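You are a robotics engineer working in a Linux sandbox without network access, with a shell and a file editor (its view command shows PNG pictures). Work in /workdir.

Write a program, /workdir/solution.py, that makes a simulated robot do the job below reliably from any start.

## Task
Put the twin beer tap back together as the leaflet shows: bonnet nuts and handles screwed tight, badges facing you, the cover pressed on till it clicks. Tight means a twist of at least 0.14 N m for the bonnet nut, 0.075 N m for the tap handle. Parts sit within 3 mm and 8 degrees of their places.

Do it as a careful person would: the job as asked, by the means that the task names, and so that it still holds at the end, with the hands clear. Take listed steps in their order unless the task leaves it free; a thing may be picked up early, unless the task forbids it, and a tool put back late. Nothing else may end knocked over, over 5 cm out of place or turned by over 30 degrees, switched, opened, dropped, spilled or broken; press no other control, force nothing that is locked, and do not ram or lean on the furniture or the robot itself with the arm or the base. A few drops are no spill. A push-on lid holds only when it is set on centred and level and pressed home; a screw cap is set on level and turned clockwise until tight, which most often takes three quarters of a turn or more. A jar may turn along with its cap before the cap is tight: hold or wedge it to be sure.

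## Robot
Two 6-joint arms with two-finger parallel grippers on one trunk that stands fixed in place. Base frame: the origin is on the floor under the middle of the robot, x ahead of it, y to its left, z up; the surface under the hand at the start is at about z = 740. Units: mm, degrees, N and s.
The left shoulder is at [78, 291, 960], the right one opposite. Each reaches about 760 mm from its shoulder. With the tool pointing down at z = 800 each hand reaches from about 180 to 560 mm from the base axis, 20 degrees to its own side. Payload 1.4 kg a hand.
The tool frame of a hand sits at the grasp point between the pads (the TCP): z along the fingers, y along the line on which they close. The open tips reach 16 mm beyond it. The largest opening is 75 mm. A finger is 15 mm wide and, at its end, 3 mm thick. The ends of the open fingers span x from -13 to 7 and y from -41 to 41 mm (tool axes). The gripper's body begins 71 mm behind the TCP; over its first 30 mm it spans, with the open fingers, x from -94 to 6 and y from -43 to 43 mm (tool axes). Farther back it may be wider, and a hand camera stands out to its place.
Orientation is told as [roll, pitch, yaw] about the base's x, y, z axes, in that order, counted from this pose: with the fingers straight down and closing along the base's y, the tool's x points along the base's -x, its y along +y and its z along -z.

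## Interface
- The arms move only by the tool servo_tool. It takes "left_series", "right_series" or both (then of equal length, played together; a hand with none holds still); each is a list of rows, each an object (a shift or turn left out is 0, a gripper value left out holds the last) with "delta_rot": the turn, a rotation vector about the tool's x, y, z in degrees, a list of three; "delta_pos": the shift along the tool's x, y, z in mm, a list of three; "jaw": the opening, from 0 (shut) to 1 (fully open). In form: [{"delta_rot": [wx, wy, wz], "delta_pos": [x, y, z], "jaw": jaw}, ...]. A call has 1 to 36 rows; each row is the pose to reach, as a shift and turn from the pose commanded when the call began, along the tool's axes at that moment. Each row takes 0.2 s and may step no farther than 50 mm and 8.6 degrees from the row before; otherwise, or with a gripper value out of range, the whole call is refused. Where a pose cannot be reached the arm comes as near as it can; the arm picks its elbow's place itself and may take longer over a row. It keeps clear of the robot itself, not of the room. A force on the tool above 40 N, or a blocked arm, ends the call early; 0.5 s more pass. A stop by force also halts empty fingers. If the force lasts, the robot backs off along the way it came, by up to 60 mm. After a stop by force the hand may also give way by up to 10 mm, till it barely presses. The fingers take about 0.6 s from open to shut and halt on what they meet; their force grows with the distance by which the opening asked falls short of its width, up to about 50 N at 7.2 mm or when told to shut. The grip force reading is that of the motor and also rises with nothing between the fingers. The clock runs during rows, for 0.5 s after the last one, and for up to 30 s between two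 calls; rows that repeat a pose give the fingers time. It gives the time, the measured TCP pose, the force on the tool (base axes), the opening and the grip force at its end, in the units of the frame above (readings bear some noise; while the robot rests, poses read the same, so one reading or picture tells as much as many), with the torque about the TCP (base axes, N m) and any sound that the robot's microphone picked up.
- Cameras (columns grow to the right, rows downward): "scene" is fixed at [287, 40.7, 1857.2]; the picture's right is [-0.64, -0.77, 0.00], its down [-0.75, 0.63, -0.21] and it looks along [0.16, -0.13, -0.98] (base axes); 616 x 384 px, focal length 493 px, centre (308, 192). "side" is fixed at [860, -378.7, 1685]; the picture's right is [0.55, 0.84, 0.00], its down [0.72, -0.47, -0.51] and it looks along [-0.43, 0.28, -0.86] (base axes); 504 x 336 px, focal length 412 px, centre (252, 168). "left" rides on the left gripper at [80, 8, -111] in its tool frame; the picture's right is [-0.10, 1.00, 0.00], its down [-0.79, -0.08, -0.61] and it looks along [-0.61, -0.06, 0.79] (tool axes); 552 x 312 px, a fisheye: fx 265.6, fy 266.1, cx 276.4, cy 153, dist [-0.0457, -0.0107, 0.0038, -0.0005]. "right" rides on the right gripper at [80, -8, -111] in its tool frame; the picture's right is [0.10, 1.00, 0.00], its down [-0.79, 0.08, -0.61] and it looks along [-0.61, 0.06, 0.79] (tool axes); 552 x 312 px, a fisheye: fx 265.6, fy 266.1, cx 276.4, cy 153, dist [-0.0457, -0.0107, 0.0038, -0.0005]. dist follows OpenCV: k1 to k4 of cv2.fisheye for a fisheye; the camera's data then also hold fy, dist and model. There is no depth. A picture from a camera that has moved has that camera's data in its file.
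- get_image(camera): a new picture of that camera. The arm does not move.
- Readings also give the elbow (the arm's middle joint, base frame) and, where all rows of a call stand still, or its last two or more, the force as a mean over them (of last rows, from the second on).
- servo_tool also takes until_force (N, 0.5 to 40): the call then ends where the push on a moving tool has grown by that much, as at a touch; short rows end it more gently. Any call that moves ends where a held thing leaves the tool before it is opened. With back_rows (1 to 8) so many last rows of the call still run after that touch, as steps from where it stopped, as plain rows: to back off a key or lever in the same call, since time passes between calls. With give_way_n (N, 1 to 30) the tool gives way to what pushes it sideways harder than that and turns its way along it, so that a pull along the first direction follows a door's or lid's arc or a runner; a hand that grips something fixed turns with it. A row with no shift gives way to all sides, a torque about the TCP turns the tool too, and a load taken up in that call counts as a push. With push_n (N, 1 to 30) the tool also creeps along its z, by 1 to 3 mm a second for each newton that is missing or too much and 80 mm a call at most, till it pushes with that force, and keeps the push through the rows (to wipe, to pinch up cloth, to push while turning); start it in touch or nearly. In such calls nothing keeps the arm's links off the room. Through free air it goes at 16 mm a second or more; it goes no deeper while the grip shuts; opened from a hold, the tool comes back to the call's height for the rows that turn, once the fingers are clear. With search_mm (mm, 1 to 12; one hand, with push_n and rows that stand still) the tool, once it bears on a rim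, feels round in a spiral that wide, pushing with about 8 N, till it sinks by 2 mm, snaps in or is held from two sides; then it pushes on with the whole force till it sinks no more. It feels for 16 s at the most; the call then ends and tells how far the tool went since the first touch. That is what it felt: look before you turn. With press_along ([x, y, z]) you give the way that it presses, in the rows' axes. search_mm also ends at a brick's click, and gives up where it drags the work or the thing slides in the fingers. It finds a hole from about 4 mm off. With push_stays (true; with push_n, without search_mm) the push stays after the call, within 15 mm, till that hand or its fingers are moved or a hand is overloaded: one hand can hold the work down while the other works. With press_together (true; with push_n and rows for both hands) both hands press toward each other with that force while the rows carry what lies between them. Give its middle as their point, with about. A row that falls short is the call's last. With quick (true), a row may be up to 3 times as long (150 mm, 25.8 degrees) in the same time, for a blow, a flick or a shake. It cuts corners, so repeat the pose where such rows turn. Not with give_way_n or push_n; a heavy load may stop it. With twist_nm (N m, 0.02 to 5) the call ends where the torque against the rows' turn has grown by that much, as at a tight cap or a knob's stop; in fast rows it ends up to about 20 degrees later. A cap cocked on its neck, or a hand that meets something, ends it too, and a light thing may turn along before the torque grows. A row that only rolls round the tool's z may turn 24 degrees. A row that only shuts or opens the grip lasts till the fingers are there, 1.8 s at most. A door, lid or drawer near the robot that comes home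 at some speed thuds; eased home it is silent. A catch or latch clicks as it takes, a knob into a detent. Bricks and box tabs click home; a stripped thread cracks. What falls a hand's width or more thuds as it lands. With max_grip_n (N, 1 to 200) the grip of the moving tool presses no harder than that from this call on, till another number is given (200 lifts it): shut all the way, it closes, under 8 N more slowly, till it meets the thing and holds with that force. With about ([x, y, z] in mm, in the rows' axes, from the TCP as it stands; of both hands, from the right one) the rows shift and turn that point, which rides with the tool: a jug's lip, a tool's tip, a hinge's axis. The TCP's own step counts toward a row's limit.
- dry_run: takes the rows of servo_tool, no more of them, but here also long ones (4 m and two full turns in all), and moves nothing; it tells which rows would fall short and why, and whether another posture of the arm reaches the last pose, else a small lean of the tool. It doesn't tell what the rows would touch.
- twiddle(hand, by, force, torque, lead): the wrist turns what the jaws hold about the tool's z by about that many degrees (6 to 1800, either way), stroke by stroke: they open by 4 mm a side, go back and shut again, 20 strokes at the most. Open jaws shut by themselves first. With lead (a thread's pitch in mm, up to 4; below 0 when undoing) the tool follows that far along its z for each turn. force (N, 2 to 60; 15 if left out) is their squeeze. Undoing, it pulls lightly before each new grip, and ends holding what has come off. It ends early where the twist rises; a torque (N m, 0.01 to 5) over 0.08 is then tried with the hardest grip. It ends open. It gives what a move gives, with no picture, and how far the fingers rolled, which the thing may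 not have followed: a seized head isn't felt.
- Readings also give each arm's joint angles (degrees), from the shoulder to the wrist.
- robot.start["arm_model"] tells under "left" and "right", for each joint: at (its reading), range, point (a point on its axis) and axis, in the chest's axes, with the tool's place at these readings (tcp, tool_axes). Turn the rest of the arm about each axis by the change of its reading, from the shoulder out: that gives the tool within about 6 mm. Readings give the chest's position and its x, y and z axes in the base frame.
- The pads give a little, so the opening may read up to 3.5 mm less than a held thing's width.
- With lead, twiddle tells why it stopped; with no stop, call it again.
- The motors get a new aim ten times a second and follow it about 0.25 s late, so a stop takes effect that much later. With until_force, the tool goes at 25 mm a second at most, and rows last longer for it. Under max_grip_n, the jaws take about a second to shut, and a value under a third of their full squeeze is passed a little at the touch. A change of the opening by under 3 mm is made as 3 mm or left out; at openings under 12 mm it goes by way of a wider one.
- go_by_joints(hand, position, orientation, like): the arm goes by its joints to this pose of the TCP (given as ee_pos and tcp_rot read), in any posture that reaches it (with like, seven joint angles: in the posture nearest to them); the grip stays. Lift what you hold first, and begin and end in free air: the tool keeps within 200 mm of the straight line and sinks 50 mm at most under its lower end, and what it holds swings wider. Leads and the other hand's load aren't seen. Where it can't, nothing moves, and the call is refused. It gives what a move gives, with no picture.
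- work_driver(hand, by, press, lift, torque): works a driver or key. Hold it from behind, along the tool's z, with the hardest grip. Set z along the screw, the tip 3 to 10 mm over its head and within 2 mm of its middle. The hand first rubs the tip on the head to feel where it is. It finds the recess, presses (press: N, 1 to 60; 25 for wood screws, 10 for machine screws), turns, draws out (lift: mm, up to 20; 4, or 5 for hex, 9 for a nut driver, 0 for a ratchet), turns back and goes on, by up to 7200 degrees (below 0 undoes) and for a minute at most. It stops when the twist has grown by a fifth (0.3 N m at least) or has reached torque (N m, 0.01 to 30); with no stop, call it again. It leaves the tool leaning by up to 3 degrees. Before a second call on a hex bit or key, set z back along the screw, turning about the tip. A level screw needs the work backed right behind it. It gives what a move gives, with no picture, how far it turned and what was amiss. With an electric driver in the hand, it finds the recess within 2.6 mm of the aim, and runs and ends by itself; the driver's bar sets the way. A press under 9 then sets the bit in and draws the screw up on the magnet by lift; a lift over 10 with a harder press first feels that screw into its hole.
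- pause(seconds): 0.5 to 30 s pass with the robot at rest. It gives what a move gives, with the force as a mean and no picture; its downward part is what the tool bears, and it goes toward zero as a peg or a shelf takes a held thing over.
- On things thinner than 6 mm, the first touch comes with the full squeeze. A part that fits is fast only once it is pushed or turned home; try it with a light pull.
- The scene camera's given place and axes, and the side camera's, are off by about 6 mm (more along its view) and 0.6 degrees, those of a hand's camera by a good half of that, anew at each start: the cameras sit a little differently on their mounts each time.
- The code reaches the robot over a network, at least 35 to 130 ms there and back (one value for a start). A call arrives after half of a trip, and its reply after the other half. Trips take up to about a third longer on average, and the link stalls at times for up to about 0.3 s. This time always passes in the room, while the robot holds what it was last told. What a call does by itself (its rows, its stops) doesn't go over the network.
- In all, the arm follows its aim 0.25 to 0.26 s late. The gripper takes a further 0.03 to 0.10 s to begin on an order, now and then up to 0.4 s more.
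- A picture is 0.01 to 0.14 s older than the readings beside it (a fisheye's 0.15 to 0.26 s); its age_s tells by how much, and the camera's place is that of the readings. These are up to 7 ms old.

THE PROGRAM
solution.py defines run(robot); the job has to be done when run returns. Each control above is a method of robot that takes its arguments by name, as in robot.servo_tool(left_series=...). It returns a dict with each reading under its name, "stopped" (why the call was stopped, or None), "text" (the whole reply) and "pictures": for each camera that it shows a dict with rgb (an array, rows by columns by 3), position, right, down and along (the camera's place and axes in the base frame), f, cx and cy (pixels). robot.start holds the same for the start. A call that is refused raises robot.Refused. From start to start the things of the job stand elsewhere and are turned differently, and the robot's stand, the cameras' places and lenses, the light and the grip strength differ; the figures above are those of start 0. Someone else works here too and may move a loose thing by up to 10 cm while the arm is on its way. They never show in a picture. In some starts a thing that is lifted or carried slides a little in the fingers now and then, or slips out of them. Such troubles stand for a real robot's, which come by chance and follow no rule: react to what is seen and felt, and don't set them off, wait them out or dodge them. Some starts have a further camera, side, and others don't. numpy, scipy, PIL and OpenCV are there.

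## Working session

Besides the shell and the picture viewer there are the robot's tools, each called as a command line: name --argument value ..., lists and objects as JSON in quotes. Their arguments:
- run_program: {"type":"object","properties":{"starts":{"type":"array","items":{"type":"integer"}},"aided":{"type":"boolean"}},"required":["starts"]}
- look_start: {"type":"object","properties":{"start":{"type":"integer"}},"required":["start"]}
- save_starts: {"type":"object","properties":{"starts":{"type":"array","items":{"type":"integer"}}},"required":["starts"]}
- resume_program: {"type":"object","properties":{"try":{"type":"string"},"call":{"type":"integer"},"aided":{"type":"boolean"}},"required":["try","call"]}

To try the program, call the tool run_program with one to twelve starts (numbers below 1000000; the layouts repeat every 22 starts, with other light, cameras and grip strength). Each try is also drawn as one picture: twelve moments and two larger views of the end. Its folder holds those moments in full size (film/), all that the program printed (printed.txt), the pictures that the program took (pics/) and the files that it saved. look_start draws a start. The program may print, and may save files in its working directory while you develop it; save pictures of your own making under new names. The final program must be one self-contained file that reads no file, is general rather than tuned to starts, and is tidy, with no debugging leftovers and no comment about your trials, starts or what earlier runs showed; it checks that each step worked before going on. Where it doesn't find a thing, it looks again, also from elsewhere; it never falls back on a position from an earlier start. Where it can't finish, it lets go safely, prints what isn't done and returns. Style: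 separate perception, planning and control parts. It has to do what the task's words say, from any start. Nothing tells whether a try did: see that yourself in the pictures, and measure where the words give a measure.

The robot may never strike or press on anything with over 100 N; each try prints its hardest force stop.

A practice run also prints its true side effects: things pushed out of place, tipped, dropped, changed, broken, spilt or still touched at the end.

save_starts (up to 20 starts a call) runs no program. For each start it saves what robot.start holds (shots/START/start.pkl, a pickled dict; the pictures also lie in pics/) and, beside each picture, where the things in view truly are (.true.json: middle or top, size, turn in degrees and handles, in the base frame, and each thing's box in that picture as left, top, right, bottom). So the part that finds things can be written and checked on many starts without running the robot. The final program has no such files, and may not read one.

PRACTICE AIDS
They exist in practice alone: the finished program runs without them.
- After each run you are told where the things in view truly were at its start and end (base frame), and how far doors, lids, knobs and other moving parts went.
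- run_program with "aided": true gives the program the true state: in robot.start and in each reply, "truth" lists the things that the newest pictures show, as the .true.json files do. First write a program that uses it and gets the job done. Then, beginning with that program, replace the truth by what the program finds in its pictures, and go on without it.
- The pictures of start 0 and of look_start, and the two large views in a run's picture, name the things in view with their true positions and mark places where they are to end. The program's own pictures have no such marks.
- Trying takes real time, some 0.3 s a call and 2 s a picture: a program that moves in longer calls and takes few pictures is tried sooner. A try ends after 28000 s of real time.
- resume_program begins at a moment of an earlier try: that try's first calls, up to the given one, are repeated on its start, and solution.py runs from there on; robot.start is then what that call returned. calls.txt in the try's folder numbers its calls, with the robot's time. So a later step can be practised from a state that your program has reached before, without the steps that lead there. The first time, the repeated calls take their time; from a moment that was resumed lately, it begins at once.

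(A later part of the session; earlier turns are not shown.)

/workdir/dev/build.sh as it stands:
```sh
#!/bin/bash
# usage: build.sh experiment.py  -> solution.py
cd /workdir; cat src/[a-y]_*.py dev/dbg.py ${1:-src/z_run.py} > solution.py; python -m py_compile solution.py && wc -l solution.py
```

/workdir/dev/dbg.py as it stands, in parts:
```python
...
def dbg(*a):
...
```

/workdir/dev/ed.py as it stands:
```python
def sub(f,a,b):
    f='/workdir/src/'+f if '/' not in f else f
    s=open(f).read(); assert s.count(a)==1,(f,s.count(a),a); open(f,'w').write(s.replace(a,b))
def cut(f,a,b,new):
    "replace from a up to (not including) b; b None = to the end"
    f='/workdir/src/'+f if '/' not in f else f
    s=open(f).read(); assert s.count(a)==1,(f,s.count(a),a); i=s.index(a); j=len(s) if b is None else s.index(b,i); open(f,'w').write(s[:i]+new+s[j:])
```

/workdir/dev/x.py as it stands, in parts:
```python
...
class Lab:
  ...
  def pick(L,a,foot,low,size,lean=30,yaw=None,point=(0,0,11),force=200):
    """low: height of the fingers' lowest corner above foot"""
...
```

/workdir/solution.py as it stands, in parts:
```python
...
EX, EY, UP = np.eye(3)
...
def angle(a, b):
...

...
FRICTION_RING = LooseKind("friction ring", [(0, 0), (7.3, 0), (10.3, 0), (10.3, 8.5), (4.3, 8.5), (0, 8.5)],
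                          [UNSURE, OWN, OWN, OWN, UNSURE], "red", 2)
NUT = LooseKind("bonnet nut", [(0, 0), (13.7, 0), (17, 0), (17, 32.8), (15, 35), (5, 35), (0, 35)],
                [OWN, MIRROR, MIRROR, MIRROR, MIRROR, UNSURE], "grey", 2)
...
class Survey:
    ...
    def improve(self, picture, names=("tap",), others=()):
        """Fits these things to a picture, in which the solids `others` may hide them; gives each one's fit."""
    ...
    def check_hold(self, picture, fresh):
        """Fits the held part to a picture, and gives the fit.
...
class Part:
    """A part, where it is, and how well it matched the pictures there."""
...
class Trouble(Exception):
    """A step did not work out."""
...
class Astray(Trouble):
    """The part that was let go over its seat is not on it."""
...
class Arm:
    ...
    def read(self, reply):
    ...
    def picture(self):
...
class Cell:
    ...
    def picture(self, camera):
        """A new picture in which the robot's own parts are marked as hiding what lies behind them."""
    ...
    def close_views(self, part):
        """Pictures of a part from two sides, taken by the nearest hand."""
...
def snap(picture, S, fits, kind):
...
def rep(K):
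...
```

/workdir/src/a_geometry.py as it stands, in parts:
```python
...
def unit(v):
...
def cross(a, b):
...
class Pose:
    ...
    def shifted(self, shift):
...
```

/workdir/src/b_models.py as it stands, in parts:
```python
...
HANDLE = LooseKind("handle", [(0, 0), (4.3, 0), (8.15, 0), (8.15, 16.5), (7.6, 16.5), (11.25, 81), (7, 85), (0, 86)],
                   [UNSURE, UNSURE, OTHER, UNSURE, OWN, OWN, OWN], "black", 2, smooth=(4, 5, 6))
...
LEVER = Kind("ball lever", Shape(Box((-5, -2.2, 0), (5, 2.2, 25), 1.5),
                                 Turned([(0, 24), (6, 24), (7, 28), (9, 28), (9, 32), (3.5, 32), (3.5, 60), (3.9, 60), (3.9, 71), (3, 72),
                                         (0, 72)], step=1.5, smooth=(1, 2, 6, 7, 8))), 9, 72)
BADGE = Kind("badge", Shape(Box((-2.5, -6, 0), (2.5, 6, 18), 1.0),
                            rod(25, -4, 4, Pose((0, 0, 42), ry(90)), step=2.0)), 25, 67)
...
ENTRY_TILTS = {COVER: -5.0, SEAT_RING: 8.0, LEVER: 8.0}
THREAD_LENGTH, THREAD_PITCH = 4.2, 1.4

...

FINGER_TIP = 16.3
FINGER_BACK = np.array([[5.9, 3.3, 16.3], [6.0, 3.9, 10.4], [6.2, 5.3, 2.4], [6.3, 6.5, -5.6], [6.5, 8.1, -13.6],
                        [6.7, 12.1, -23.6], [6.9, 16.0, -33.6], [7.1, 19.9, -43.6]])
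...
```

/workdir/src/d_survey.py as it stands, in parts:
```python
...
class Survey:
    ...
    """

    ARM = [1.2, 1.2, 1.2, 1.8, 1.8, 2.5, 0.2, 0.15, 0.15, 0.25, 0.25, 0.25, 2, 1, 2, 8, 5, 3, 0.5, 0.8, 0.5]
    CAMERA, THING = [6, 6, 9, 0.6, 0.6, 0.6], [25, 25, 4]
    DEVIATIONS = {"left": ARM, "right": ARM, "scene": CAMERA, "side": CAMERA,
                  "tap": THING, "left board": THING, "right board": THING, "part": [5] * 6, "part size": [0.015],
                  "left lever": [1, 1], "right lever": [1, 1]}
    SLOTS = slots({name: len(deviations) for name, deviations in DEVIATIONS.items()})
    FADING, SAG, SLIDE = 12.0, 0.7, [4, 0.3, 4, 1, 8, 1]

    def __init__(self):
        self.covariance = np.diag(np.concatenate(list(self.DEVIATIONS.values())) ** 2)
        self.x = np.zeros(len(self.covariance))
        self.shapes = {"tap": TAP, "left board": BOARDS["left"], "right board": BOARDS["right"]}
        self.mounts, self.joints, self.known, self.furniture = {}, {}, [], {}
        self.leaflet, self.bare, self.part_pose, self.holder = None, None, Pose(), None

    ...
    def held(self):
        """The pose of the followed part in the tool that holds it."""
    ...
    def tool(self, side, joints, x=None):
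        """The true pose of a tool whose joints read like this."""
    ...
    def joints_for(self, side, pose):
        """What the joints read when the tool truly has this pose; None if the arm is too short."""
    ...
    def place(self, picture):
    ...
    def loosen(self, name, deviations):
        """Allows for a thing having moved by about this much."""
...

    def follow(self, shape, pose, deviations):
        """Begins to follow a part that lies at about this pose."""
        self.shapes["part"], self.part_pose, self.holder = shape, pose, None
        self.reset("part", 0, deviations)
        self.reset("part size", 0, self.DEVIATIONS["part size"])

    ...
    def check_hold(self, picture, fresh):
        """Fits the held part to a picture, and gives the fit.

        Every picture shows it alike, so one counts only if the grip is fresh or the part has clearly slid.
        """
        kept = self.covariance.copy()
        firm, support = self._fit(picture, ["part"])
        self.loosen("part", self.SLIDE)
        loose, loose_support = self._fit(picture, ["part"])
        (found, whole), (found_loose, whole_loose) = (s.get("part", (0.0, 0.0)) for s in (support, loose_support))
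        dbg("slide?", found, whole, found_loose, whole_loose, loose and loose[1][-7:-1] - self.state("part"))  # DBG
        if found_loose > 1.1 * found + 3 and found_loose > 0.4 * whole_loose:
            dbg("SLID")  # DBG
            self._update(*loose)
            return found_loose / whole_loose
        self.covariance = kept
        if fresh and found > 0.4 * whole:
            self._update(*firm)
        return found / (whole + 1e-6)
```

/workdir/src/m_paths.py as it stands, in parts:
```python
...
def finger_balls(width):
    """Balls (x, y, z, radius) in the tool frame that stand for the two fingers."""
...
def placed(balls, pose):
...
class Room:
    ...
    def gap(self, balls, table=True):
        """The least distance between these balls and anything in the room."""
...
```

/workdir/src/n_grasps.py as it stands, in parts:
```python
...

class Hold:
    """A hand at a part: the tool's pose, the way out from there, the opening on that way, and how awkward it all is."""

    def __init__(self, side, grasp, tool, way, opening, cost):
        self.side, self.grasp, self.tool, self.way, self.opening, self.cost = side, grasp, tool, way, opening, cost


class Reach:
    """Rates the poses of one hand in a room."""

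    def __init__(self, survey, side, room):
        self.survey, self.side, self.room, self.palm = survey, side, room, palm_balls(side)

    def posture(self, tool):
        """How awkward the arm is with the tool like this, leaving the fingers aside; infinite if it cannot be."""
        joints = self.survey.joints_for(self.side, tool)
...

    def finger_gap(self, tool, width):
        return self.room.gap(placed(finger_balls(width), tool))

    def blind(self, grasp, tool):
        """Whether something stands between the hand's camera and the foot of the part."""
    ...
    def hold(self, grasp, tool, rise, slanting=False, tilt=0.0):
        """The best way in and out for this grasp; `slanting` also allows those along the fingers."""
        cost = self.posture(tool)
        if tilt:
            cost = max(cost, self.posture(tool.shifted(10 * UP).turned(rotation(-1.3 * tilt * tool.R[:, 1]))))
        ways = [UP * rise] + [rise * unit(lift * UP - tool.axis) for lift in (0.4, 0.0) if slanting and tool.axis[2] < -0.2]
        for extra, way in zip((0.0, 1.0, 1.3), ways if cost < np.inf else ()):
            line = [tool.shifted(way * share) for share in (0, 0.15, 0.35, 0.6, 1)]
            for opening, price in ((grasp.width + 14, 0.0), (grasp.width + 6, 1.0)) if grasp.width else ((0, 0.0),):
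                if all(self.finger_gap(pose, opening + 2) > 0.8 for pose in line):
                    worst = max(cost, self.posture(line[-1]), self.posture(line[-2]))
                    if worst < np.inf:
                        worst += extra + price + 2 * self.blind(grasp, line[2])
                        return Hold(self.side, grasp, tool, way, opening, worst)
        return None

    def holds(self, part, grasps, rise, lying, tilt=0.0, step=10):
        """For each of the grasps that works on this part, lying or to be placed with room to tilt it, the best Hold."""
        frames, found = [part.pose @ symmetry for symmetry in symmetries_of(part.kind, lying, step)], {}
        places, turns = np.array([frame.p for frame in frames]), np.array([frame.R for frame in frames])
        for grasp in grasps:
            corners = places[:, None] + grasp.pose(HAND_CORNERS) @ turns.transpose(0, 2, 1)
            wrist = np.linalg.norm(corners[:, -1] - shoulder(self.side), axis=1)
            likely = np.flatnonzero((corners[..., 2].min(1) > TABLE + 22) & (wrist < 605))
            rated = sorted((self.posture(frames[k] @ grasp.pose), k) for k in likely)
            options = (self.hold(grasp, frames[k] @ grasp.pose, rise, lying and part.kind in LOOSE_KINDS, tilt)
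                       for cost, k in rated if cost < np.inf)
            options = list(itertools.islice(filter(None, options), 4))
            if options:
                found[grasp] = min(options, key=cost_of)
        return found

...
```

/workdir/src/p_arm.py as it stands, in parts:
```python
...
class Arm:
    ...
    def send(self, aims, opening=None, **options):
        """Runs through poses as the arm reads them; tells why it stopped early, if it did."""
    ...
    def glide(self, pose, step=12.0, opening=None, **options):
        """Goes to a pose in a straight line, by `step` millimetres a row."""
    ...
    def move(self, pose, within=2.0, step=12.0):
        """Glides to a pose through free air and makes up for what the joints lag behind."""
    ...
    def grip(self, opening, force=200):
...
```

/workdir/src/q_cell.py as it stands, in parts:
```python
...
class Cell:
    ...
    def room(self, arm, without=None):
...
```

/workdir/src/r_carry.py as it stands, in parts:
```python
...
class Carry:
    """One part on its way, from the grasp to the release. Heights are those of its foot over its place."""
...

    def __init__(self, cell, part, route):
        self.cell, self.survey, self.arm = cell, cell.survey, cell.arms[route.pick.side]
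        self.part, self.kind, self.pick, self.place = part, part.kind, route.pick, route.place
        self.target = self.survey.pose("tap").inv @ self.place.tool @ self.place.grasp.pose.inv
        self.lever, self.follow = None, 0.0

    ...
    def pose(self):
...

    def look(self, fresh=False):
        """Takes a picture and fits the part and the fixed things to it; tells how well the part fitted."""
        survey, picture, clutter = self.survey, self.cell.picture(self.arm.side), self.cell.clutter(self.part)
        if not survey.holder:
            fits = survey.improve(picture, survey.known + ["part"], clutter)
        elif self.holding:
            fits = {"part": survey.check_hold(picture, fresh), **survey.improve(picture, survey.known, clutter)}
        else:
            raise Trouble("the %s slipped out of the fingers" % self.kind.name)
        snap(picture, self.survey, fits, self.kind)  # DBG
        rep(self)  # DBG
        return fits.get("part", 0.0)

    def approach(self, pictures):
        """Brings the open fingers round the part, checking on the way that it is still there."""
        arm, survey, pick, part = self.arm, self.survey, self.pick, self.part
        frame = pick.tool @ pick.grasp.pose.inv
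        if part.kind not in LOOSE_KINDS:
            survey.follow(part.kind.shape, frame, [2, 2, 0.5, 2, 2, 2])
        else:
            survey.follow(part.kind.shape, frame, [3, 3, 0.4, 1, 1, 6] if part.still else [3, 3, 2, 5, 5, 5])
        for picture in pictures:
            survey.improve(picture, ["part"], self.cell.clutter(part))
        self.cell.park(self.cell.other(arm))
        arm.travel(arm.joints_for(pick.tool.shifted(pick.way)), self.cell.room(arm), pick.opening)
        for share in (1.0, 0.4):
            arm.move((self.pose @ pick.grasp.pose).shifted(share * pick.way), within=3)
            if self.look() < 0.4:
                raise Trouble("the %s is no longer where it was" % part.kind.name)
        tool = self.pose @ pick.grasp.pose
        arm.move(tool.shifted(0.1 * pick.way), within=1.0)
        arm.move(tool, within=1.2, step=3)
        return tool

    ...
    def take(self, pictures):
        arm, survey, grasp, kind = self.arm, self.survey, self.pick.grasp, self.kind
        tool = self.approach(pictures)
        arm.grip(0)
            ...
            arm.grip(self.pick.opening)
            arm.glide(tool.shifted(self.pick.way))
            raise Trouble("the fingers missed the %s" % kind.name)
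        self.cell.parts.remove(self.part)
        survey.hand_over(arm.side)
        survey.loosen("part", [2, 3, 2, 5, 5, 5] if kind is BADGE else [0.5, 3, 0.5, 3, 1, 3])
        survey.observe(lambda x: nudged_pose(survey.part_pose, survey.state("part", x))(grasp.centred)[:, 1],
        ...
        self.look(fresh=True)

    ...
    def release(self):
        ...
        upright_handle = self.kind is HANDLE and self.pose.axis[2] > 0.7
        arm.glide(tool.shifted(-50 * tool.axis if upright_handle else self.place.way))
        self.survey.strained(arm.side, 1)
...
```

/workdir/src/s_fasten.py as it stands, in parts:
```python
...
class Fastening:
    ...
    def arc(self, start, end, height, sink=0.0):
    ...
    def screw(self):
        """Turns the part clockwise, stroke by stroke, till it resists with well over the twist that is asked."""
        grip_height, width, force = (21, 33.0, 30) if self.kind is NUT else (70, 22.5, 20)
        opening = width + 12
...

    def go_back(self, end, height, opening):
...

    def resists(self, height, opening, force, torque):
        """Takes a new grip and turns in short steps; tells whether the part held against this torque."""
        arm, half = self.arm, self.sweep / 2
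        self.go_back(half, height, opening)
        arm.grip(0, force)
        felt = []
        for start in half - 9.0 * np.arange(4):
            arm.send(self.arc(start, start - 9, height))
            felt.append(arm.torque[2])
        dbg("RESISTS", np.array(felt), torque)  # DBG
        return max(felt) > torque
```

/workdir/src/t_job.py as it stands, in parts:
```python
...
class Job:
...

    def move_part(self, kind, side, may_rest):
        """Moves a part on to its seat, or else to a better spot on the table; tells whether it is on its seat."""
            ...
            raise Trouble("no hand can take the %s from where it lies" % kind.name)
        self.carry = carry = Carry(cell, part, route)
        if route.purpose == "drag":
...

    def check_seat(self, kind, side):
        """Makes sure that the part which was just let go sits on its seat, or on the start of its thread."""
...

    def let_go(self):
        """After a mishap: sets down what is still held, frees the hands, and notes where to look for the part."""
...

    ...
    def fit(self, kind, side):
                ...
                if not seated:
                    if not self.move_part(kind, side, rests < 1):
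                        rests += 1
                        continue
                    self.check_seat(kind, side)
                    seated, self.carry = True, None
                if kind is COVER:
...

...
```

```bash
cd /workdir && sed -n 240,247p src/c_fit.py && cat > /tmp/e1.py <<'EOF'
from ed import *
# 1. access way
cut('n_grasps.py', 'class Hold:', 'class Reach:', '''class Hold:
    """A hand at a part: the tool's pose, its way out with the part and with open fingers, and how awkward it all is."""

    def __init__(self, side, grasp, tool, way, access, opening, cost):
        self.side, self.grasp, self.tool, self.way, self.access = side, grasp, tool, way, access
        self.opening, self.cost = opening, cost


''')
cut('n_grasps.py', '            line = [tool.shifted(way * share) for share in (0, 0.15', '    def holds(', '''            sidelong = way @ tool.R[:, 1] if grasp.width else 0.0
            access = rise * unit(way - sidelong * tool.R[:, 1] - abs(sidelong) * tool.axis)
            laden, empty = ([tool.shifted(line * share) for share in (0, 0.15, 0.35, 0.6, 1)] for line in (way, access))
            if abs(sidelong) > 2 and not (self.clear(laden, grasp.width) and self.posture(laden[-1]) < np.inf):
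                continue
            for opening, price in ((grasp.width + 14, 0.0), (grasp.width + 6, 1.0)) if grasp.width else ((0, 0.0),):
                if self.clear(empty, opening):
                    worst = max(cost, self.posture(empty[-1]), self.posture(empty[-2]))
                    if worst < np.inf:
                        worst += extra + price + 2 * self.blind(grasp, empty[2])
                        return Hold(self.side, grasp, tool, way, access, opening, worst)
        return None

''')
sub('n_grasps.py', '''    def finger_gap(self, tool, width):
        return self.room.gap(placed(finger_balls(width), tool))
''', '''    def finger_gap(self, tool, opening):
        return self.room.gap(placed(finger_balls(opening), tool))

    def clear(self, tools, opening):
        return all(self.finger_gap(tool, opening + 2) > 0.8 for tool in tools)
''')
sub('r_carry.py', 'arm.joints_for(pick.tool.shifted(pick.way))', 'arm.joints_for(pick.tool.shifted(pick.access))')
sub('r_carry.py', '''.shifted(share * pick.way), within=3)
            if self.look() < 0.4:''', '''.shifted(share * pick.access), within=3)
            if self.look() < self.least_fit:''')
sub('r_carry.py', 'arm.move(tool.shifted(0.1 * pick.way), within=1.0)', 'arm.move(tool.shifted(0.1 * pick.access), within=1.0)')
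sub('r_carry.py', '''            arm.glide(tool.shifted(self.pick.way))
            raise''', '''            arm.glide(tool.shifted(self.pick.access))
            raise''')
sub('r_carry.py', 'if upright_handle else self.place.way))', 'if upright_handle else self.place.access))')
sub('r_carry.py', '''    def __init__(self, cell, part, route):
        self.cell, self.survey, self.arm = cell, cell.survey, cell.arms[route.pick.side]
''', '''    def __init__(self, cell, part, route, fussy):
        self.cell, self.survey, self.arm = cell, cell.survey, cell.arms[route.pick.side]
        self.least_fit = 0.5 if fussy and part.kind is not LEVER else 0.4
''')
# 2. loosen about the pads
sub('r_carry.py', '''survey.loosen("part", [2, 3, 2, 5, 5, 5] if kind is BADGE else [0.5, 3, 0.5, 3, 1, 3])''',
 '''survey.loosen_grip([1, 3, 1, 5, 4, 4] if kind is BADGE else [0.5, 3, 0.5, 3, 1, 3])''')
sub('d_survey.py', '''    def follow(self''', '''    def loosen_grip(self, deviations):
        """Allows for the held part having shifted, and turned about the pads, by about this much."""
        change = np.eye(6)
        change[:3, 3:] = np.cross(np.eye(3), np.radians(self.held.p - PADS)).T
        self.covariance[np.ix_(self.SLOTS["part"], self.SLOTS["part"])] += change @ np.diag(np.square(deviations)) @ change.T

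    def follow(self''')
sub('d_survey.py', 'self.loosen("part", self.SLIDE)', 'self.loosen_grip(self.SLIDE)')
sub('d_survey.py', '[4, 0.3, 4, 1, 8, 1]', '[3.5, 0.3, 3.5, 1, 8, 1]')
sub('b_models.py', 'FINGER_TIP = 16.3\n', 'FINGER_TIP, PADS = 16.3, np.array([0.0, 0.0, 9.0])\n')
# 5. handle
cut('s_fasten.py', '    def resists(', None, '''    def resists(self, height, opening, force, torque):
        """Takes a new grip and turns in short steps; tells whether the part held against this torque."""
        arm, half = self.arm, self.sweep / 2
        self.go_back(half, height, opening)
        arm.grip(0, force)
        felt = []
        for start in np.arange(half, max(-half, half - 54), -9.0):
            arm.send(self.arc(start, start - 9, height))
            felt.append(arm.torque[2])
            if len(felt) > 2 and min(felt[-2:]) > torque:
                break
        dbg("RESISTS", np.array(felt), torque)  # DBG
        if max(felt) > torque and self.kind is HANDLE:
            arm.send(self.arc(self.turn, self.turn + LEVER_PLAY, height))
        return max(felt) > torque
''')
sub('s_fasten.py', '(70, 22.5, 20)', '(70, 22.5, 24)')
sub('b_models.py', 'THREAD_LENGTH, THREAD_PITCH = 4.2, 1.4', 'THREAD_LENGTH, THREAD_PITCH, LEVER_PLAY = 4.2, 1.4, 14.0')
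EOF
./dev/py /tmp/e1.py 2>&1 || dev/py /tmp/e1.py; grep -E "STROKE|RESISTS|^STEP (handle|bonn)" runs/050_start9/log.txt | tr '\n' ';' | cut -c1-2600
```

```text
def information_of(*deviations):
    return np.diag(1.0 / np.concatenate([np.atleast_1d(d) for d in deviations]).astype(float) ** 2)


def nudged_pose(pose, x):
    """The pose shifted by x[:3] and turned about its own origin by x[3:6]."""
    return Pose(pose.p + x[:3], rotation(x[3:6]) @ pose.R)
STEP bonnet nut left;STROKE 119.11 0.05 33.2 False;STROKE 238.65 -0.04 33.2 False;STROKE 357.55 0.03 33.2 False;STROKE 476.86 0.08 33.2 False;STROKE 595.93 0.07 33.2 False;STROKE 715.38 0.11 33.2 False;STROKE 834.63 0.04 33.2 False;STROKE 954.07 0.07 33.2 False;STROKE 1072.7 0.19 32.9 False;RESISTS [0.35, 0.63, 0.52, 0.28] 0.21;STEP bonnet nut right;STROKE 119.46 0.11 32.9 False;STROKE 239.28 0.09 32.9 False;STROKE 358.8 0.06 32.9 False;STROKE 478.29 0.08 32.5 False;STROKE 597.98 0.05 32.5 False;STROKE 717.29 0.08 32.5 False;STROKE 837.15 0.09 32.5 False;STROKE 956.83 0.02 32.5 False;STROKE 1062.96 -0.2 32.5 True;RESISTS [0.29, 0.12, 0.4, 0.5] 0.23;STEP handle left;STROKE 89.33 0.08 22.8 False;STROKE 179.04 0.08 22.8 False;STROKE 268.78 0.07 22.8 False;STROKE 358.37 0.02 22.8 False;STROKE 447.94 0.1 22.8 False;STROKE 537.47 0.05 22.8 False;STROKE 626.87 0.07 22.8 False;STROKE 716.46 0.08 22.8 False;STROKE 805.71 0.06 22.8 False;STROKE 894.93 0.07 22.8 False;STROKE 984.24 0.08 22.8 False;STROKE 1073.83 0.05 22.8 False;STROKE 1162.37 0.28 22.8 False;RESISTS [0.19, 0.3, 0.22, 0.24] 0.22;STEP handle right;STROKE 89.26 0.05 22.8 False;STROKE 178.98 0.07 22.8 False;STROKE 268.09 0.08 22.8 False;STROKE 357.49 0.08 22.8 False;STROKE 447.04 0.04 22.8 False;STROKE 536.64 0.02 22.8 False;STROKE 626.15 0.07 22.8 False;STROKE 715.53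 0.07 22.8 False;STROKE 805.18 0.08 22.8 False;STROKE 894.63 0.05 22.8 False;STROKE 983.89 0.08 22.8 False;STROKE 1073.37 0.07 22.8 False;STROKE 1162.01 0.17 22.8 False;STROKE 1190.43 0.09 22.8 True;RESISTS [0.05, 0.23, 0.23, 0.29] 0.22;
```

```bash
cd /workdir && cat > /tmp/e2.py <<'EOF'
from ed import *
cut('t_job.py', '    def check_seat(', '    def let_go(', '''    def check_seat(self, kind, side, fussy):
        """Makes sure that the part which was just let go sits on its seat, or on the start of its thread."""
        cell, survey, carry = self.cell, self.survey, self.carry
        if kind in (FRICTION_RING, NUT, HANDLE):
            survey.loosen(side + " lever", [3, 0.5])
        fit = carry.look()
        if fit < 0.5 or kind is BADGE:
            if kind is BADGE and abs(carry.height) < 5:
                survey.follow(kind.shape, carry.seat, [0.5, 0.5, 2, 4, 4, 4])
            cell.parts.append(placed_part := Part(kind, carry.pose))
            pictures = cell.close_views(placed_part)
            cell.parts.remove(placed_part)
            fit = max([fit] + [carry.fit_to(picture) for picture in pictures])
        if fit < 0.45:
            raise Astray("the %s is not on its place" % kind.name)
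        most_tilt = 15 if kind is LEVER else 4.5 if kind is BADGE and fussy else 9
        if carry.height > self.TOO_HIGH[kind] or angle(carry.pose.axis, UP) > most_tilt:
            self.askew = Part(kind, carry.pose)
            cell.parts.append(self.askew)
            raise Astray("the %s sits askew" % kind.name)

''')
sub('t_job.py', 'def move_part(self, kind, side, may_rest):', 'def move_part(self, kind, side, may_rest, fussy):')
sub('t_job.py', 'Carry(cell, part, route)', 'Carry(cell, part, route, fussy)')
sub('t_job.py', '''                    if not self.move_part(kind, side, rests < 1):''', '''                    if not self.move_part(kind, side, rests < 1, tries_left > 5):''')
sub('t_job.py', 'self.check_seat(kind, side)\n', 'self.check_seat(kind, side, tries_left > 7)\n')
cut('r_carry.py', '    def look(self', '    def approach(', '''    def look(self, fresh=False):
        """Takes a picture and fits the part and the fixed things to it; tells how well the part fitted."""
        return self.fit_to(self.cell.picture(self.arm.side), fresh)

    def fit_to(self, picture, fresh=False):
        survey, clutter = self.survey, self.cell.clutter(self.part)
        if not survey.holder:
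            fits = survey.improve(picture, survey.known + ["part"], clutter)
        elif self.holding:
            fits = {"part": survey.check_hold(picture, fresh), **survey.improve(picture, survey.known, clutter)}
        else:
            raise Trouble("the %s slipped out of the fingers" % self.kind.name)
        snap(picture, self.survey, fits, self.kind)  # DBG
        rep(self)  # DBG
        return fits.get("part", 0.0)

''')
sub('r_carry.py', '''        arm.glide(tool.shifted(self.pick.way))
        self.look(fresh=True)
''', '''        arm.glide(tool.shifted(self.pick.way))
        if self.look(fresh=True) < self.least_fit - 0.05:
            raise Trouble("the %s lies askew in the fingers" % kind.name)
''')
EOF
dev/py /tmp/e2.py && dev/build.sh && python3 -c "import ast;ast.parse(open('solution.py').read())"
```

```text
2651 solution.py
```

run_program --starts '[1,5,4,10,18,6]' --aided true

```text
start 1: the program ran to its end; ended at 1130 s after 664 calls; force stops 0; side effects: none; picture: runs/052_start1/film.png
truly, at the start (base frame, mm): seat ring middle [370.0, -96.0, 746.0], turned 100.0 degrees; ball lever middle [509.0, 276.0, 788.0], turned -90.0 degrees; friction ring middle [570.0, 47.0, 750.0], turned -111.0 degrees; beer badge middle [509.0, 201.0, 783.0], turned -90.0 degrees; seat ring middle [390.0, -431.0, 746.0], turned -55.0 degrees; ball lever middle [448.0, -271.0, 788.0], turned -97.0 degrees; friction ring middle [481.0, -337.0, 751.0], turned 155.0 degrees; water badge middle [457.0, -197.0, 783.0], turned -97.0 degrees; bonnet nut middle [315.0, 61.0, 757.0], turned -160.0 degrees; tap handle middle [382.0, 6.0, 751.0], turned 96.0 degrees; bonnet nut middle [408.0, -184.0, 767.0], turned 87.0 degrees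; tap handle middle [587.0, -322.0, 751.0], turned -73.0 degrees; manifold cover middle [241.0, 0.0, 747.0], turned 32.0 degrees; parts board middle [408.0, -266.0, 759.0], turned -97.0 degrees; parts board middle [469.0, 276.0, 759.0], turned -90.0 degrees
truly, at the end (base frame, mm): seat ring middle [457.0, -80.0, 839.0], turned 120.0 degrees; ball lever middle [456.0, 60.0, 855.0], turned -90.0 degrees; friction ring middle [570.0, 47.0, 750.0], turned -111.0 degrees; beer badge middle [509.0, 201.0, 783.0], turned -90.0 degrees; seat ring middle [457.0, 60.0, 839.0], turned 0.0 degrees; ball lever middle [458.0, -79.0, 855.0], turned -90.0 degrees; friction ring middle [457.0, 60.0, 858.0], turned -154.0 degrees; water badge middle [457.0, -197.0, 783.0], turned -97.0 degrees; bonnet nut middle [315.0, 61.0, 757.0], turned -160.0 degrees; tap handle middle [382.0, 6.0, 751.0], turned 96.0 degrees; bonnet nut middle [408.0, -184.0, 767.0], turned 87.0 degrees; tap handle middle [587.0, -322.0, 751.0], turned -73.0 degrees; manifold cover middle [532.0, -10.0, 843.0], turned -28.0 degrees; parts board middle [408.0, -266.0, 759.0], turned -97.0 degrees; parts board middle [469.0, 276.0, 759.0], turned -90.0 degrees
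Stopped: the friction ring is no longer where it was.
Not done: right friction ring, left bonnet nut, right bonnet nut, left handle, right handle, left badge, right badge.

start 5: the program ran to its end; ended at 919 s after 570 calls; force stops 0; side effects: none; picture: runs/052_start5/film.png
truly, at the start (base frame, mm): seat ring middle [346.0, -180.0, 746.0], turned -101.0 degrees; ball lever middle [575.0, 172.0, 788.0], turned -73.0 degrees; friction ring middle [643.0, 62.0, 749.0], turned -100.0 degrees; beer badge middle [597.0, 100.0, 783.0], turned -73.0 degrees; seat ring middle [524.0, -241.0, 746.0], turned -74.0 degrees; ball lever middle [403.0, -386.0, 788.0], turned -64.0 degrees; friction ring middle [636.0, -259.0, 744.0], turned -69.0 degrees; water badge middle [370.0, -318.0, 783.0], turned -64.0 degrees; bonnet nut middle [340.0, -40.0, 757.0], turned -28.0 degrees; tap handle middle [469.0, 293.0, 751.0], turned 108.0 degrees; bonnet nut middle [401.0, -495.0, 767.0], turned -153.0 degrees; tap handle middle [569.0, -233.0, 756.0], turned -78.0 degrees; manifold cover middle [423.0, -132.0, 747.0], turned 10.0 degrees; parts board middle [367.0, -403.0, 759.0], turned -64.0 degrees
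truly, at the end (base frame, mm): seat ring middle [457.0, -40.0, 839.0], turned -60.0 degrees; ball lever middle [458.0, -40.0, 855.0], turned -87.0 degrees; friction ring middle [643.0, 62.0, 749.0], turned -100.0 degrees; beer badge middle [597.0, 100.0, 783.0], turned -73.0 degrees; seat ring middle [457.0, -180.0, 839.0], turned 0.0 degrees; ball lever middle [457.0, -181.0, 855.0], turned -90.0 degrees; friction ring middle [458.0, -40.0, 858.0], turned -47.0 degrees; water badge middle [370.0, -318.0, 783.0], turned -63.0 degrees; bonnet nut middle [340.0, -40.0, 757.0], turned -28.0 degrees; tap handle middle [469.0, 293.0, 751.0], turned 108.0 degrees; bonnet nut middle [401.0, -495.0, 767.0], turned -153.0 degrees; tap handle middle [569.0, -235.0, 751.0], turned -74.0 degrees; manifold cover middle [532.0, -110.0, 843.0], turned 49.0 degrees; parts board middle [367.0, -403.0, 759.0], turned -64.0 degrees; parts board middle [536.0, 160.0, 759.0], turned -73.0 degrees
Stopped: no friction ring could be found.
Not done: right friction ring, left bonnet nut, right bonnet nut, left handle, right handle, left badge, right badge.

start 4: the program ran to its end; ended at 1348 s after 764 calls; force stops 0; side effects: none; picture: runs/052_start4/film.png
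truly, at the start (base frame, mm): seat ring middle [249.0, 481.0, 756.0], turned -26.0 degrees; ball lever middle [297.0, 541.0, 788.0], turned -77.0 degrees; friction ring middle [189.0, 243.0, 744.0], turned -117.0 degrees; beer badge middle [313.0, 468.0, 783.0], turned -77.0 degrees; seat ring middle [561.0, 73.0, 746.0], turned 150.0 degrees; ball lever middle [691.0, 216.0, 788.0], turned -52.0 degrees; friction ring middle [366.0, 258.0, 744.0], turned -81.0 degrees; water badge middle [645.0, 275.0, 783.0], turned -52.0 degrees; bonnet nut middle [222.0, 611.0, 767.0], turned -99.0 degrees; tap handle middle [363.0, 447.0, 751.0], turned -25.0 degrees; bonnet nut middle [581.0, 274.0, 767.0], turned -59.0 degrees; tap handle middle [511.0, 41.0, 751.0], turned -101.0 degrees; manifold cover middle [392.0, 182.0, 747.0], turned -54.0 degrees; parts board middle [257.0, 532.0, 759.0], turned -77.0 degrees
truly, at the end (base frame, mm): ball lever middle [386.0, 401.0, 855.0], turned -48.0 degrees; beer badge middle [440.0, 454.0, 861.0], turned -44.0 degrees; ball lever middle [485.0, 302.0, 855.0], turned -46.0 degrees; friction ring middle [485.0, 302.0, 858.0], turned -102.0 degrees; water badge middle [645.0, 275.0, 783.0], turned -52.0 degrees; bonnet nut middle [387.0, 401.0, 849.0], turned -135.0 degrees; tap handle middle [386.0, 401.0, 922.0], turned 80.0 degrees; bonnet nut middle [486.0, 302.0, 849.0], turned -73.0 degrees; tap handle middle [485.0, 302.0, 922.0], turned -158.0 degrees; manifold cover middle [489.0, 404.0, 843.0], turned -20.0 degrees; parts board middle [257.0, 532.0, 759.0], turned -77.0 degrees
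Stopped: no hand can take the badge from where it lies.
Not done: right badge.

start 10: the program ran to its end; ended at 2385 s after 1301 calls; force stops 0; side effects: none; picture: runs/052_start10/film.png
truly, at the start (base frame, mm): seat ring middle [511.0, 61.0, 749.0], turned 62.0 degrees; ball lever middle [626.0, 319.0, 788.0], turned -76.0 degrees; friction ring middle [413.0, 117.0, 744.0], turned 10.0 degrees; beer badge middle [644.0, 246.0, 783.0], turned -76.0 degrees; seat ring middle [459.0, 12.0, 746.0], turned -42.0 degrees; ball lever middle [440.0, -208.0, 788.0], turned -101.0 degrees; friction ring middle [680.0, -336.0, 744.0], turned -27.0 degrees; water badge middle [454.0, -134.0, 783.0], turned -101.0 degrees; bonnet nut middle [320.0, 362.0, 757.0], turned 176.0 degrees; tap handle middle [565.0, 324.0, 761.0], turned 149.0 degrees; bonnet nut middle [518.0, -439.0, 757.0], turned 35.0 degrees; tap handle middle [423.0, -35.0, 751.0], turned -108.0 degrees; manifold cover middle [282.0, 79.0, 747.0], turned -115.0 degrees; parts board middle [401.0, -200.0, 759.0], turned -101.0 degrees; parts board middle [587.0, 309.0, 759.0], turned -76.0 degrees
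truly, at the end (base frame, mm): ball lever middle [506.0, 110.0, 855.0], turned -90.0 degrees; beer badge middle [582.0, 110.0, 861.0], turned -89.0 degrees; ball lever middle [506.0, -30.0, 855.0], turned -91.0 degrees; water badge middle [582.0, -31.0, 861.0], turned -90.0 degrees; bonnet nut middle [507.0, 110.0, 849.0], turned 114.0 degrees; tap handle middle [506.0, -30.0, 922.0], turned -46.0 degrees; bonnet nut middle [507.0, -30.0, 849.0], turned -149.0 degrees; tap handle middle [506.0, 110.0, 922.0], turned -32.0 degrees; manifold cover middle [582.0, 40.0, 843.0], turned -85.0 degrees; parts board middle [401.0, -200.0, 759.0], turned -101.0 degrees; parts board middle [587.0, 309.0, 759.0], turned -76.0 degrees

start 18: the program ran to its end; ended at 684 s after 413 calls; force stops 0; side effects: none; picture: runs/052_start18/film.png
truly, at the start (base frame, mm): seat ring middle [364.0, 112.0, 746.0], turned -4.0 degrees; ball lever middle [540.0, 143.0, 788.0], turned -82.0 degrees; friction ring middle [490.0, 10.0, 750.0], turned -169.0 degrees; beer badge middle [551.0, 69.0, 783.0], turned -82.0 degrees; seat ring middle [443.0, -195.0, 746.0], turned 146.0 degrees; ball lever middle [471.0, -399.0, 788.0], turned -61.0 degrees; friction ring middle [570.0, -217.0, 750.0], turned 154.0 degrees; water badge middle [435.0, -333.0, 783.0], turned -61.0 degrees; bonnet nut middle [429.0, -128.0, 757.0], turned -6.0 degrees; tap handle middle [393.0, 341.0, 751.0], turned 108.0 degrees; bonnet nut middle [393.0, -371.0, 767.0], turned 133.0 degrees; tap handle middle [479.0, -282.0, 750.0], turned 68.0 degrees; manifold cover middle [292.0, -123.0, 747.0], turned -56.0 degrees; parts board middle [500.0, 138.0, 759.0], turned -82.0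 degrees; parts board middle [436.0, -418.0, 759.0], turned -61.0 degrees
truly, at the end (base frame, mm): seat ring middle [457.0, -90.0, 839.0], turned -30.0 degrees; ball lever middle [457.0, -90.0, 855.0], turned -87.0 degrees; friction ring middle [458.0, -90.0, 858.0], turned 164.0 degrees; beer badge middle [550.0, 69.0, 783.0], turned -82.0 degrees; seat ring middle [457.0, -230.0, 839.0], turned 151.0 degrees; ball lever middle [458.0, -230.0, 855.0], turned -88.0 degrees; friction ring middle [570.0, -217.0, 750.0], turned 154.0 degrees; water badge middle [435.0, -333.0, 783.0], turned -61.0 degrees; bonnet nut middle [429.0, -128.0, 757.0], turned -6.0 degrees; tap handle middle [393.0, 341.0, 751.0], turned 108.0 degrees; bonnet nut middle [393.0, -371.0, 767.0], turned 133.0 degrees; tap handle middle [479.0, -282.0, 750.0], turned 68.0 degrees; manifold cover middle [532.0, -160.0, 843.0], turned -86.0 degrees; parts board middle [436.0, -418.0, 759.0], turned -61.0 degrees; parts board middle [500.0, 138.0, 759.0], turned -82.0 degrees
Stopped: no hand can take the friction ring from where it lies.
Not done: right friction ring, left bonnet nut, right bonnet nut, left handle, right handle, left badge, right badge.

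start 6: the program ran to its end; ended at 1061 s after 659 calls; force stops 0; side effects: none; picture: runs/052_start6/film.png
truly, at the start (base frame, mm): seat ring middle [456.0, 319.0, 756.0], turned 29.0 degrees; ball lever middle [463.0, 233.0, 788.0], turned -63.0 degrees; friction ring middle [384.0, -11.0, 744.0], turned 25.0 degrees; beer badge middle [497.0, 167.0, 783.0], turned -63.0 degrees; seat ring middle [436.0, -456.0, 746.0], turned 15.0 degrees; ball lever middle [587.0, -325.0, 788.0], turned -90.0 degrees; friction ring middle [473.0, -79.0, 744.0], turned 169.0 degrees; water badge middle [587.0, -250.0, 783.0], turned -90.0 degrees; bonnet nut middle [528.0, -33.0, 757.0], turned 47.0 degrees; tap handle middle [465.0, 132.0, 760.0], turned 98.0 degrees; bonnet nut middle [513.0, -179.0, 756.0], turned -8.0 degrees; tap handle middle [675.0, -304.0, 751.0], turned -157.0 degrees; manifold cover middle [364.0, -214.0, 747.0], turned -128.0 degrees; parts board middle [427.0, 215.0, 759.0], turned -63.0 degrees; parts board middle [547.0, -325.0, 759.0], turned -90.0 degrees
truly, at the end (base frame, mm): ball lever middle [557.0, 10.0, 855.0], turned -89.0 degrees; beer badge middle [497.0, 167.0, 783.0], turned -63.0 degrees; ball lever middle [558.0, -130.0, 855.0], turned -90.0 degrees; water badge middle [587.0, -250.0, 783.0], turned -90.0 degrees; bonnet nut middle [557.0, 10.0, 849.0], turned 47.0 degrees; tap handle middle [467.0, 133.0, 760.0], turned 21.0 degrees; bonnet nut middle [557.0, -130.0, 854.0], turned -143.0 degrees; tap handle middle [675.0, -304.0, 751.0], turned -157.0 degrees; manifold cover middle [632.0, -60.0, 843.0], turned -128.0 degrees; parts board middle [427.0, 215.0, 759.0], turned -63.0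 degrees; parts board middle [547.0, -325.0, 759.0], turned -90.0 degrees
Stopped: no bonnet nut could be found.
Not done: right bonnet nut, left handle, right handle, left badge, right badge.
```

```bash
cd /workdir; for s in 1 5 18 6 4 10; do echo "== $s"; grep -E "^(STEP|TROUBLE|Route|SLID)|left the tool" runs/052_start$s/log.txt | sed -E 's/.*left the tool.*/DROP/' | cut -c1-110 | awk '/^STEP/{printf "\n%s: ", $0; next}{printf "%s | ", $0}' | grep -E "TROUBLE|rest|drag|SLID|inf" | cut -c1-900; done
```

```text
== 1
STEP friction ring left: Route drag 5.04 ('left', 48, 48) [37.0, 58.0, 13.0] 16 | TROUBLE friction ring left the friction ring is no longer where it was | Route drag 5.3 ('left', 42, 42) [38.0, 57.0, 10.0] 0 | TROUBLE friction ring left the friction ring is no longer where it was | Route fit 1.28 ('right', 2, 50) [-52.0, -327.0, 13.0] 48 | 
STEP friction ring right: Route drag 5.41 ('left', 52, 52) [37.0, 59.0, 13.0] 15 | TROUBLE friction ring right the friction ring is no longer where it was | Route drag 4.49 ('left', 36, 36) [37.0, 58.0, 16.0] 90 | TROUBLE friction ring right the friction ring is no longer where it was | Route drag 5.55 ('left', 52, 52) [37.0, 58.0, 13.0] 15 | TROUBLE friction ring right the friction ring is no longer where it was | Route drag 5.07 ('left', 50, 50) [38.0, 57.0, 10.0] 0 | TROUBLE friction ring right the friction ring is no longer where it was | Route drag 4.5 ('left', 47, 47) [37.0, 58.0, 13.0] 15 | TROUBLE friction ring right the friction ring is no longer where it was | Route drag 4.61 ('left', 48, 48) [37.0, 58.0, 13.0] 17 | TROUBLE friction ring right the friction ring is no longer where it was | Route drag 4.8 ('left', 46, 46) [38.0, 56.0, 10.0] 0 | TROUBLE friction ring right the fri
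== 5
STEP cover left: Route fit 1.76 ('right', 40, 40) [-109.0, -22.0, 7.0] 0 | SLID | SLID | SLID | SLID | 
STEP seat ring left: Route fit 0.77 ('right', 10, 10) [-186.0, -69.0, 6.0] 1 | TROUBLE seat ring left the seat ring is no longer where it was | Route fit 1.32 ('right', 40, 40) [-130.0, -108.0, 6.0] 0 | 
STEP seat ring right: Route rest 4.65 ('right', 30, 30) [-8.0, -132.0, 6.0] 0 | SLID | Route fit 0.49 ('right', 1, 0) [-254.0, 123.0, 6.0] 1 | 
STEP friction ring right: Route rest 6.4 ('left', 35, 30) [110.0, 172.0, 9.0] 31 | TROUBLE friction ring right the friction ring is no longer where it was | Route rest 6.35 ('left', 35, 30) [110.0, 172.0, 10.0] 33 | TROUBLE friction ring right the friction ring is no longer where it was | Route rest 7.64 ('left', 27, 10) [106.0, 172.0, 11.0] 75 | TROUBLE friction ring right the friction ring is no longer where it was | Route rest 6.2 ('left', 36, 30) [109.0, 172.0, 11.0] 33 | TROUBLE friction ring right the friction ring is no longer where it was | Route rest 6.46 ('left', 35, 30) [110.0, 171.0, 9.0] 29 | TROUBLE friction ring right the friction ring is no longer where it was | TROUBLE friction ring right no friction ring could be found | 
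== 18
STEP friction ring left: Route rest 4.03 ('left', 21, 20) [-43.0, 170.0, 10.0] 91 | Route fit 2.14 ('right', 19, 70) [-218.0, 190.0, 10.0] 89 | 
STEP friction ring right: Route drag 6.85 ('right', 28, 28) [39.0, -57.0, 10.0] 0 | TROUBLE friction ring right the friction ring is no longer where it was | Route fit inf None [38.0, -56.0, 9.0] 13 | TROUBLE friction ring right no hand can take the friction ring from where it lies | Route fit inf None [38.0, -57.0, 10.0] 0 | TROUBLE friction ring right no hand can take the friction ring from where it lies | Route fit inf None [38.0, -57.0, 10.0] 0 | TROUBLE friction ring right no hand can take the friction ring from where it lies | Route fit inf None [38.0, -57.0, 10.0] 0 | TROUBLE friction ring right no hand can take the friction ring from where it lies | Route fit inf None [38.0, -57.0, 10.0] 0 | TROUBLE friction ring right no hand can take the friction ring from where it lies | Route drag 7.05 ('right', 27, 27) [38.0, -57.0, 10.0] 0 | TROUBLE friction ring right the friction ring is 
== 6
STEP cover left: Route fit 2.48 ('right', 50, 50) [-267.0, -154.0, 7.0] 0 | SLID | SLID | SLID | 
STEP bonnet nut left: Route fit 1.28 ('right', 40, 40) [-105.0, 27.0, 18.0] 0 | TROUBLE bonnet nut left the bonnet nut is no longer where it was | Route fit 1.29 ('right', 40, 40) [-105.0, 27.0, 17.0] 0 | 
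STEP bonnet nut right: Route rest 4.2 ('right', 31, 31) [-120.0, -119.0, 17.0] 90 | Route fit 1.86 ('right', 21, 70) [-327.0, 46.0, 17.0] 89 | SLID | TROUBLE bonnet nut right the bonnet nut is not on its place | TROUBLE bonnet nut right no bonnet nut could be found | 
== 4
STEP ball lever left: Route fit 0.57 ('left', 0, 0) [-41.0, 233.0, 48.0] 0 | SLID | 
STEP friction ring left: Route fit 2.4 ('left', 16, 30) [-328.0, 97.0, 7.0] 20 | SLID | 
STEP handle left: Route rest 6.06 ('left', 7, 14) [-58.0, 119.0, 10.0] 87 | TROUBLE handle left there is no free way for the left hand | Route rest 2.78 ('left', 36, 18) [-73.0, 104.0, 15.0] 83 | Route fit 0.99 ('left', 27, 60) [-382.0, -145.0, 10.0] 87 | SLID | 
STEP handle right: Route fit 1.48 ('left', 28, 60) [-243.0, -272.0, 13.0] 87 | SLID | 
STEP badge right: Route fit inf None [20.0, -202.0, 44.0] 0 | TROUBLE badge right no hand can take the badge from where it lies | Route fit inf None [20.0, -202.0, 44.0] 0 | TROUBLE badge right no hand can take the badge from where it lies | Route fit inf None [20.0, -202.0, 44.0] 0 | TROUBLE badge right no hand can take the badge from where it lies | Route fit inf None [20.0, -202.0, 44.0] 0 | TROUBLE badge right no hand can take the badge from where it lies | Route fit inf None [20.0, -202.0, 44.0] 0 | TROUBLE badge right no hand can take the badge from where it lies | Route fit inf None [20.0, -202.0, 44.0] 0 | TROUBLE badge right no hand can take the badge from where it lies | Route fit inf None [20.0, -202.0, 44.0] 0 | TROUBLE badge right no hand can take the badge from where it lies | Route fit inf None [20.0, -202.0, 44.0] 0 | TROUBLE badge right no hand can take the badge from wh
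== 10
STEP seat ring left: Route drag 1.21 ('right', 44, 44) [-71.0, 21.0, 9.0] 91 | Route fit 1.0 ('left', 31, 30) [-123.0, -28.0, 6.0] 1 | 
STEP seat ring right: Route rest 6.52 ('right', 10, 0) [-76.0, 14.0, 9.0] 89 | Route fit 1.99 ('left', 31, 60) [-316.0, -42.0, 9.0] 91 | 
STEP ball lever left: Route fit 0.88 ('left', 30, 30) [43.0, 279.0, 48.0] 0 | SLID | 
STEP bonnet nut right: Route fit 0.84 ('right', 21, 20) [-64.0, -478.0, 17.0] 1 | TROUBLE bonnet nut right the bonnet nut lies askew in the fingers | DROP | Route rest 3.63 ('right', 10, 0) [-336.0, -67.0, 17.0] 91 | Route fit 2.12 ('left', 20, 70) [-322.0, -42.0, 17.0] 90 | DROP | TROUBLE bonnet nut right the bonnet nut slipped out of the fingers | Route fit 2.12 ('left', 20, 70) [-323.0, -42.0, 17.0] 90 | SLID | SLID | SLID | SLID | 
STEP handle left: Route fit 1.56 ('left', 3, 90) [-19.0, 282.0, 20.0] 87 | SLID | TROUBLE handle left the left hand cannot reach that far | Route rest 2.01 ('right', 43, 40) [-79.0, -11.0, 16.0] 89 | SLID | TROUBLE handle left there is no free way for the right hand | DROP | Route fit 2.58 ('right', 12, 100) [-159.0, -75.0, 11.0] 88 | TROUBLE handle left the right hand cannot reach that far | Route rest 5.37 ('left', 20, 22) [-102.0, 51.0, 10.0] 88 | TROUBLE handle left there is no free way for the left hand | Route fit 1.5 ('right', 3, 90) [-171.0, -41.0, 10.0] 87 | 
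STEP handle right: Route rest 2.04 ('right', 38, 41) [-108.0, 63.0, 10.0] 88 | TROUBLE handle right there is no free way for the right hand | Route rest 2.23 ('right', 43, 45) [-102.0, 63.0, 10.0] 87 | TROUBLE handle right there is no free way for the right hand | Route rest 2.24 ('right', 43, 45) [-101.0, 63.0, 10.0] 87 | TROUBLE handle right there is no free way for the right hand | Route fit 1.42 ('left', 37, 50) [-153.0, 17.0, 10.0] 87 | SLID | SLID | 
```

```bash
cd /workdir && cat dev/show.py | head -30; grep -E "^(T [0-9]+ fric|measure fric|inspect fric|Route|TROUBLE)" runs/052_start1/log.txt | sed -n '6,26p' | cut -c1-200
```

```text
from lib import *
# show.py [run prefix|-] [first] [last] [cols]
a=sys.argv[1:]+['-','1','999','4'][len(sys.argv)-1:]
f=(glob.glob('/workdir/runs/'+a[0]) or sorted(glob.glob('/workdir/runs/'+('' if a[0]=='-' else a[0])+'*')))[-1]
ims=[np.array(Image.open(n)) for n in sorted(glob.glob(f+'/s_*.png')) if (int(n[-7:-4]) in map(int,a[1].split(',')) if ',' in a[1] else int(a[1])<=int(n[-7:-4])<=int(a[2]))][-12:]
sheet(ims,min(int(a[3]),len(ims)),'/workdir/v/a.png')
measure friction ring [(16, -6, 0.72, 0.69), (0, 142, 0.62, 0.66), (90, -10, 0.54, 0.53), (177, -17, 0.61, 0.69), (180, -17, 0.59, 0.68), (90, -169, 0.48, 0.52)]
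inspect friction ring [571.93, 49.19, 753.42] 16.36 0.67
Route drag 5.04 ('left', 48, 48) [37.0, 58.0, 13.0] 16
T 57 fricti - fit 0.00 off [-0.2, -109.2, 6.1] tilt 16 F [-10, 1, 1] true 2.3 t0 e-t [2, 3, 4]
TROUBLE friction ring left the friction ring is no longer where it was
measure friction ring [(18, -9, 0.6, 0.68), (0, 143, 0.56, 0.69), (90, 69, 0.39, 0.44), (162, -178, 0.51, 0.61), (180, -32, 0.54, 0.64), (90, -126, 0.23, 0.55)]
inspect friction ring [573.46, 47.66, 749.89] 0.31 0.62
Route drag 5.3 ('left', 42, 42) [38.0, 57.0, 10.0] 0
T 58 fricti - fit 0.00 off [0.7, -75.2, 5.6] tilt 1 F [-9, 1, 1] true 6.0 t0 e-t [4, 0, 0]
TROUBLE friction ring left the friction ring is no longer where it was
measure friction ring [(18, -1, 0.6, 0.68), (0, 130, 0.51, 0.66), (90, 69, 0.36, 0.44), (162, 179, 0.51, 0.66), (180, -26, 0.5, 0.63), (90, -123, 0.31, 0.54)]
inspect friction ring [572.55, 48.88, 753.24] 17.56 0.61
measure friction ring [(48, -6, 0.92, 0.84), (90, 164, 0.53, 0.45), (0, 37, 0.49, 0.41), (132, 174, 0.92, 0.84), (89, -8, 0.37, 0.47), (180, 172, 0.34, 0.42)]
inspect friction ring [482.87, -336.34, 752.67] 48.16 0.85
Route fit 1.28 ('right', 2, 50) [-52.0, -327.0, 13.0] 48
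T 59 fricti - fit 0.68 off [20.8, -396.8, -104.5] tilt 49 F [-5, 0, 1] true -115.8 t48 e-t [3, 1, 1] ('lev', [-1, 2], 0)
T 60 fricti - fit 0.68 off [20.8, -396.7, -104.5] tilt 49 F [0, -1, 1] true -115.8 t48 e-t [3, 1, 1] ('lev', [-1, 2], 0)
T 61 fricti H fit 0.68 off [20.5, -396.5, -64.3] tilt 49 F [0, 1, -1] true -74.8 t49 e-t [3, 1, 1] ('lev', [-1, 2], 0)
T 62 fricti H fit 0.73 off [-2.2, -0.1, 50.9] tilt 1 F [3, 4, 0] true 50.2 t0 e-t [2, 1, 1] ('lev', [-1, 2], 0)
T 63 fricti H fit 0.69 off [-0.2, -1.2, 42.6] tilt 0 F [-1, 0, 1] true 42.2 t1 e-t [3, 1, 1] ('lev', [-1, 2], 0)
T 64 fricti H fit 0.72 off [-0.1, -1.7, 40.6] tilt 0 F [-2, -1, 0] true 40.2 t1 e-t [2, 0, 1] ('lev', [-1, 2], 0)
```

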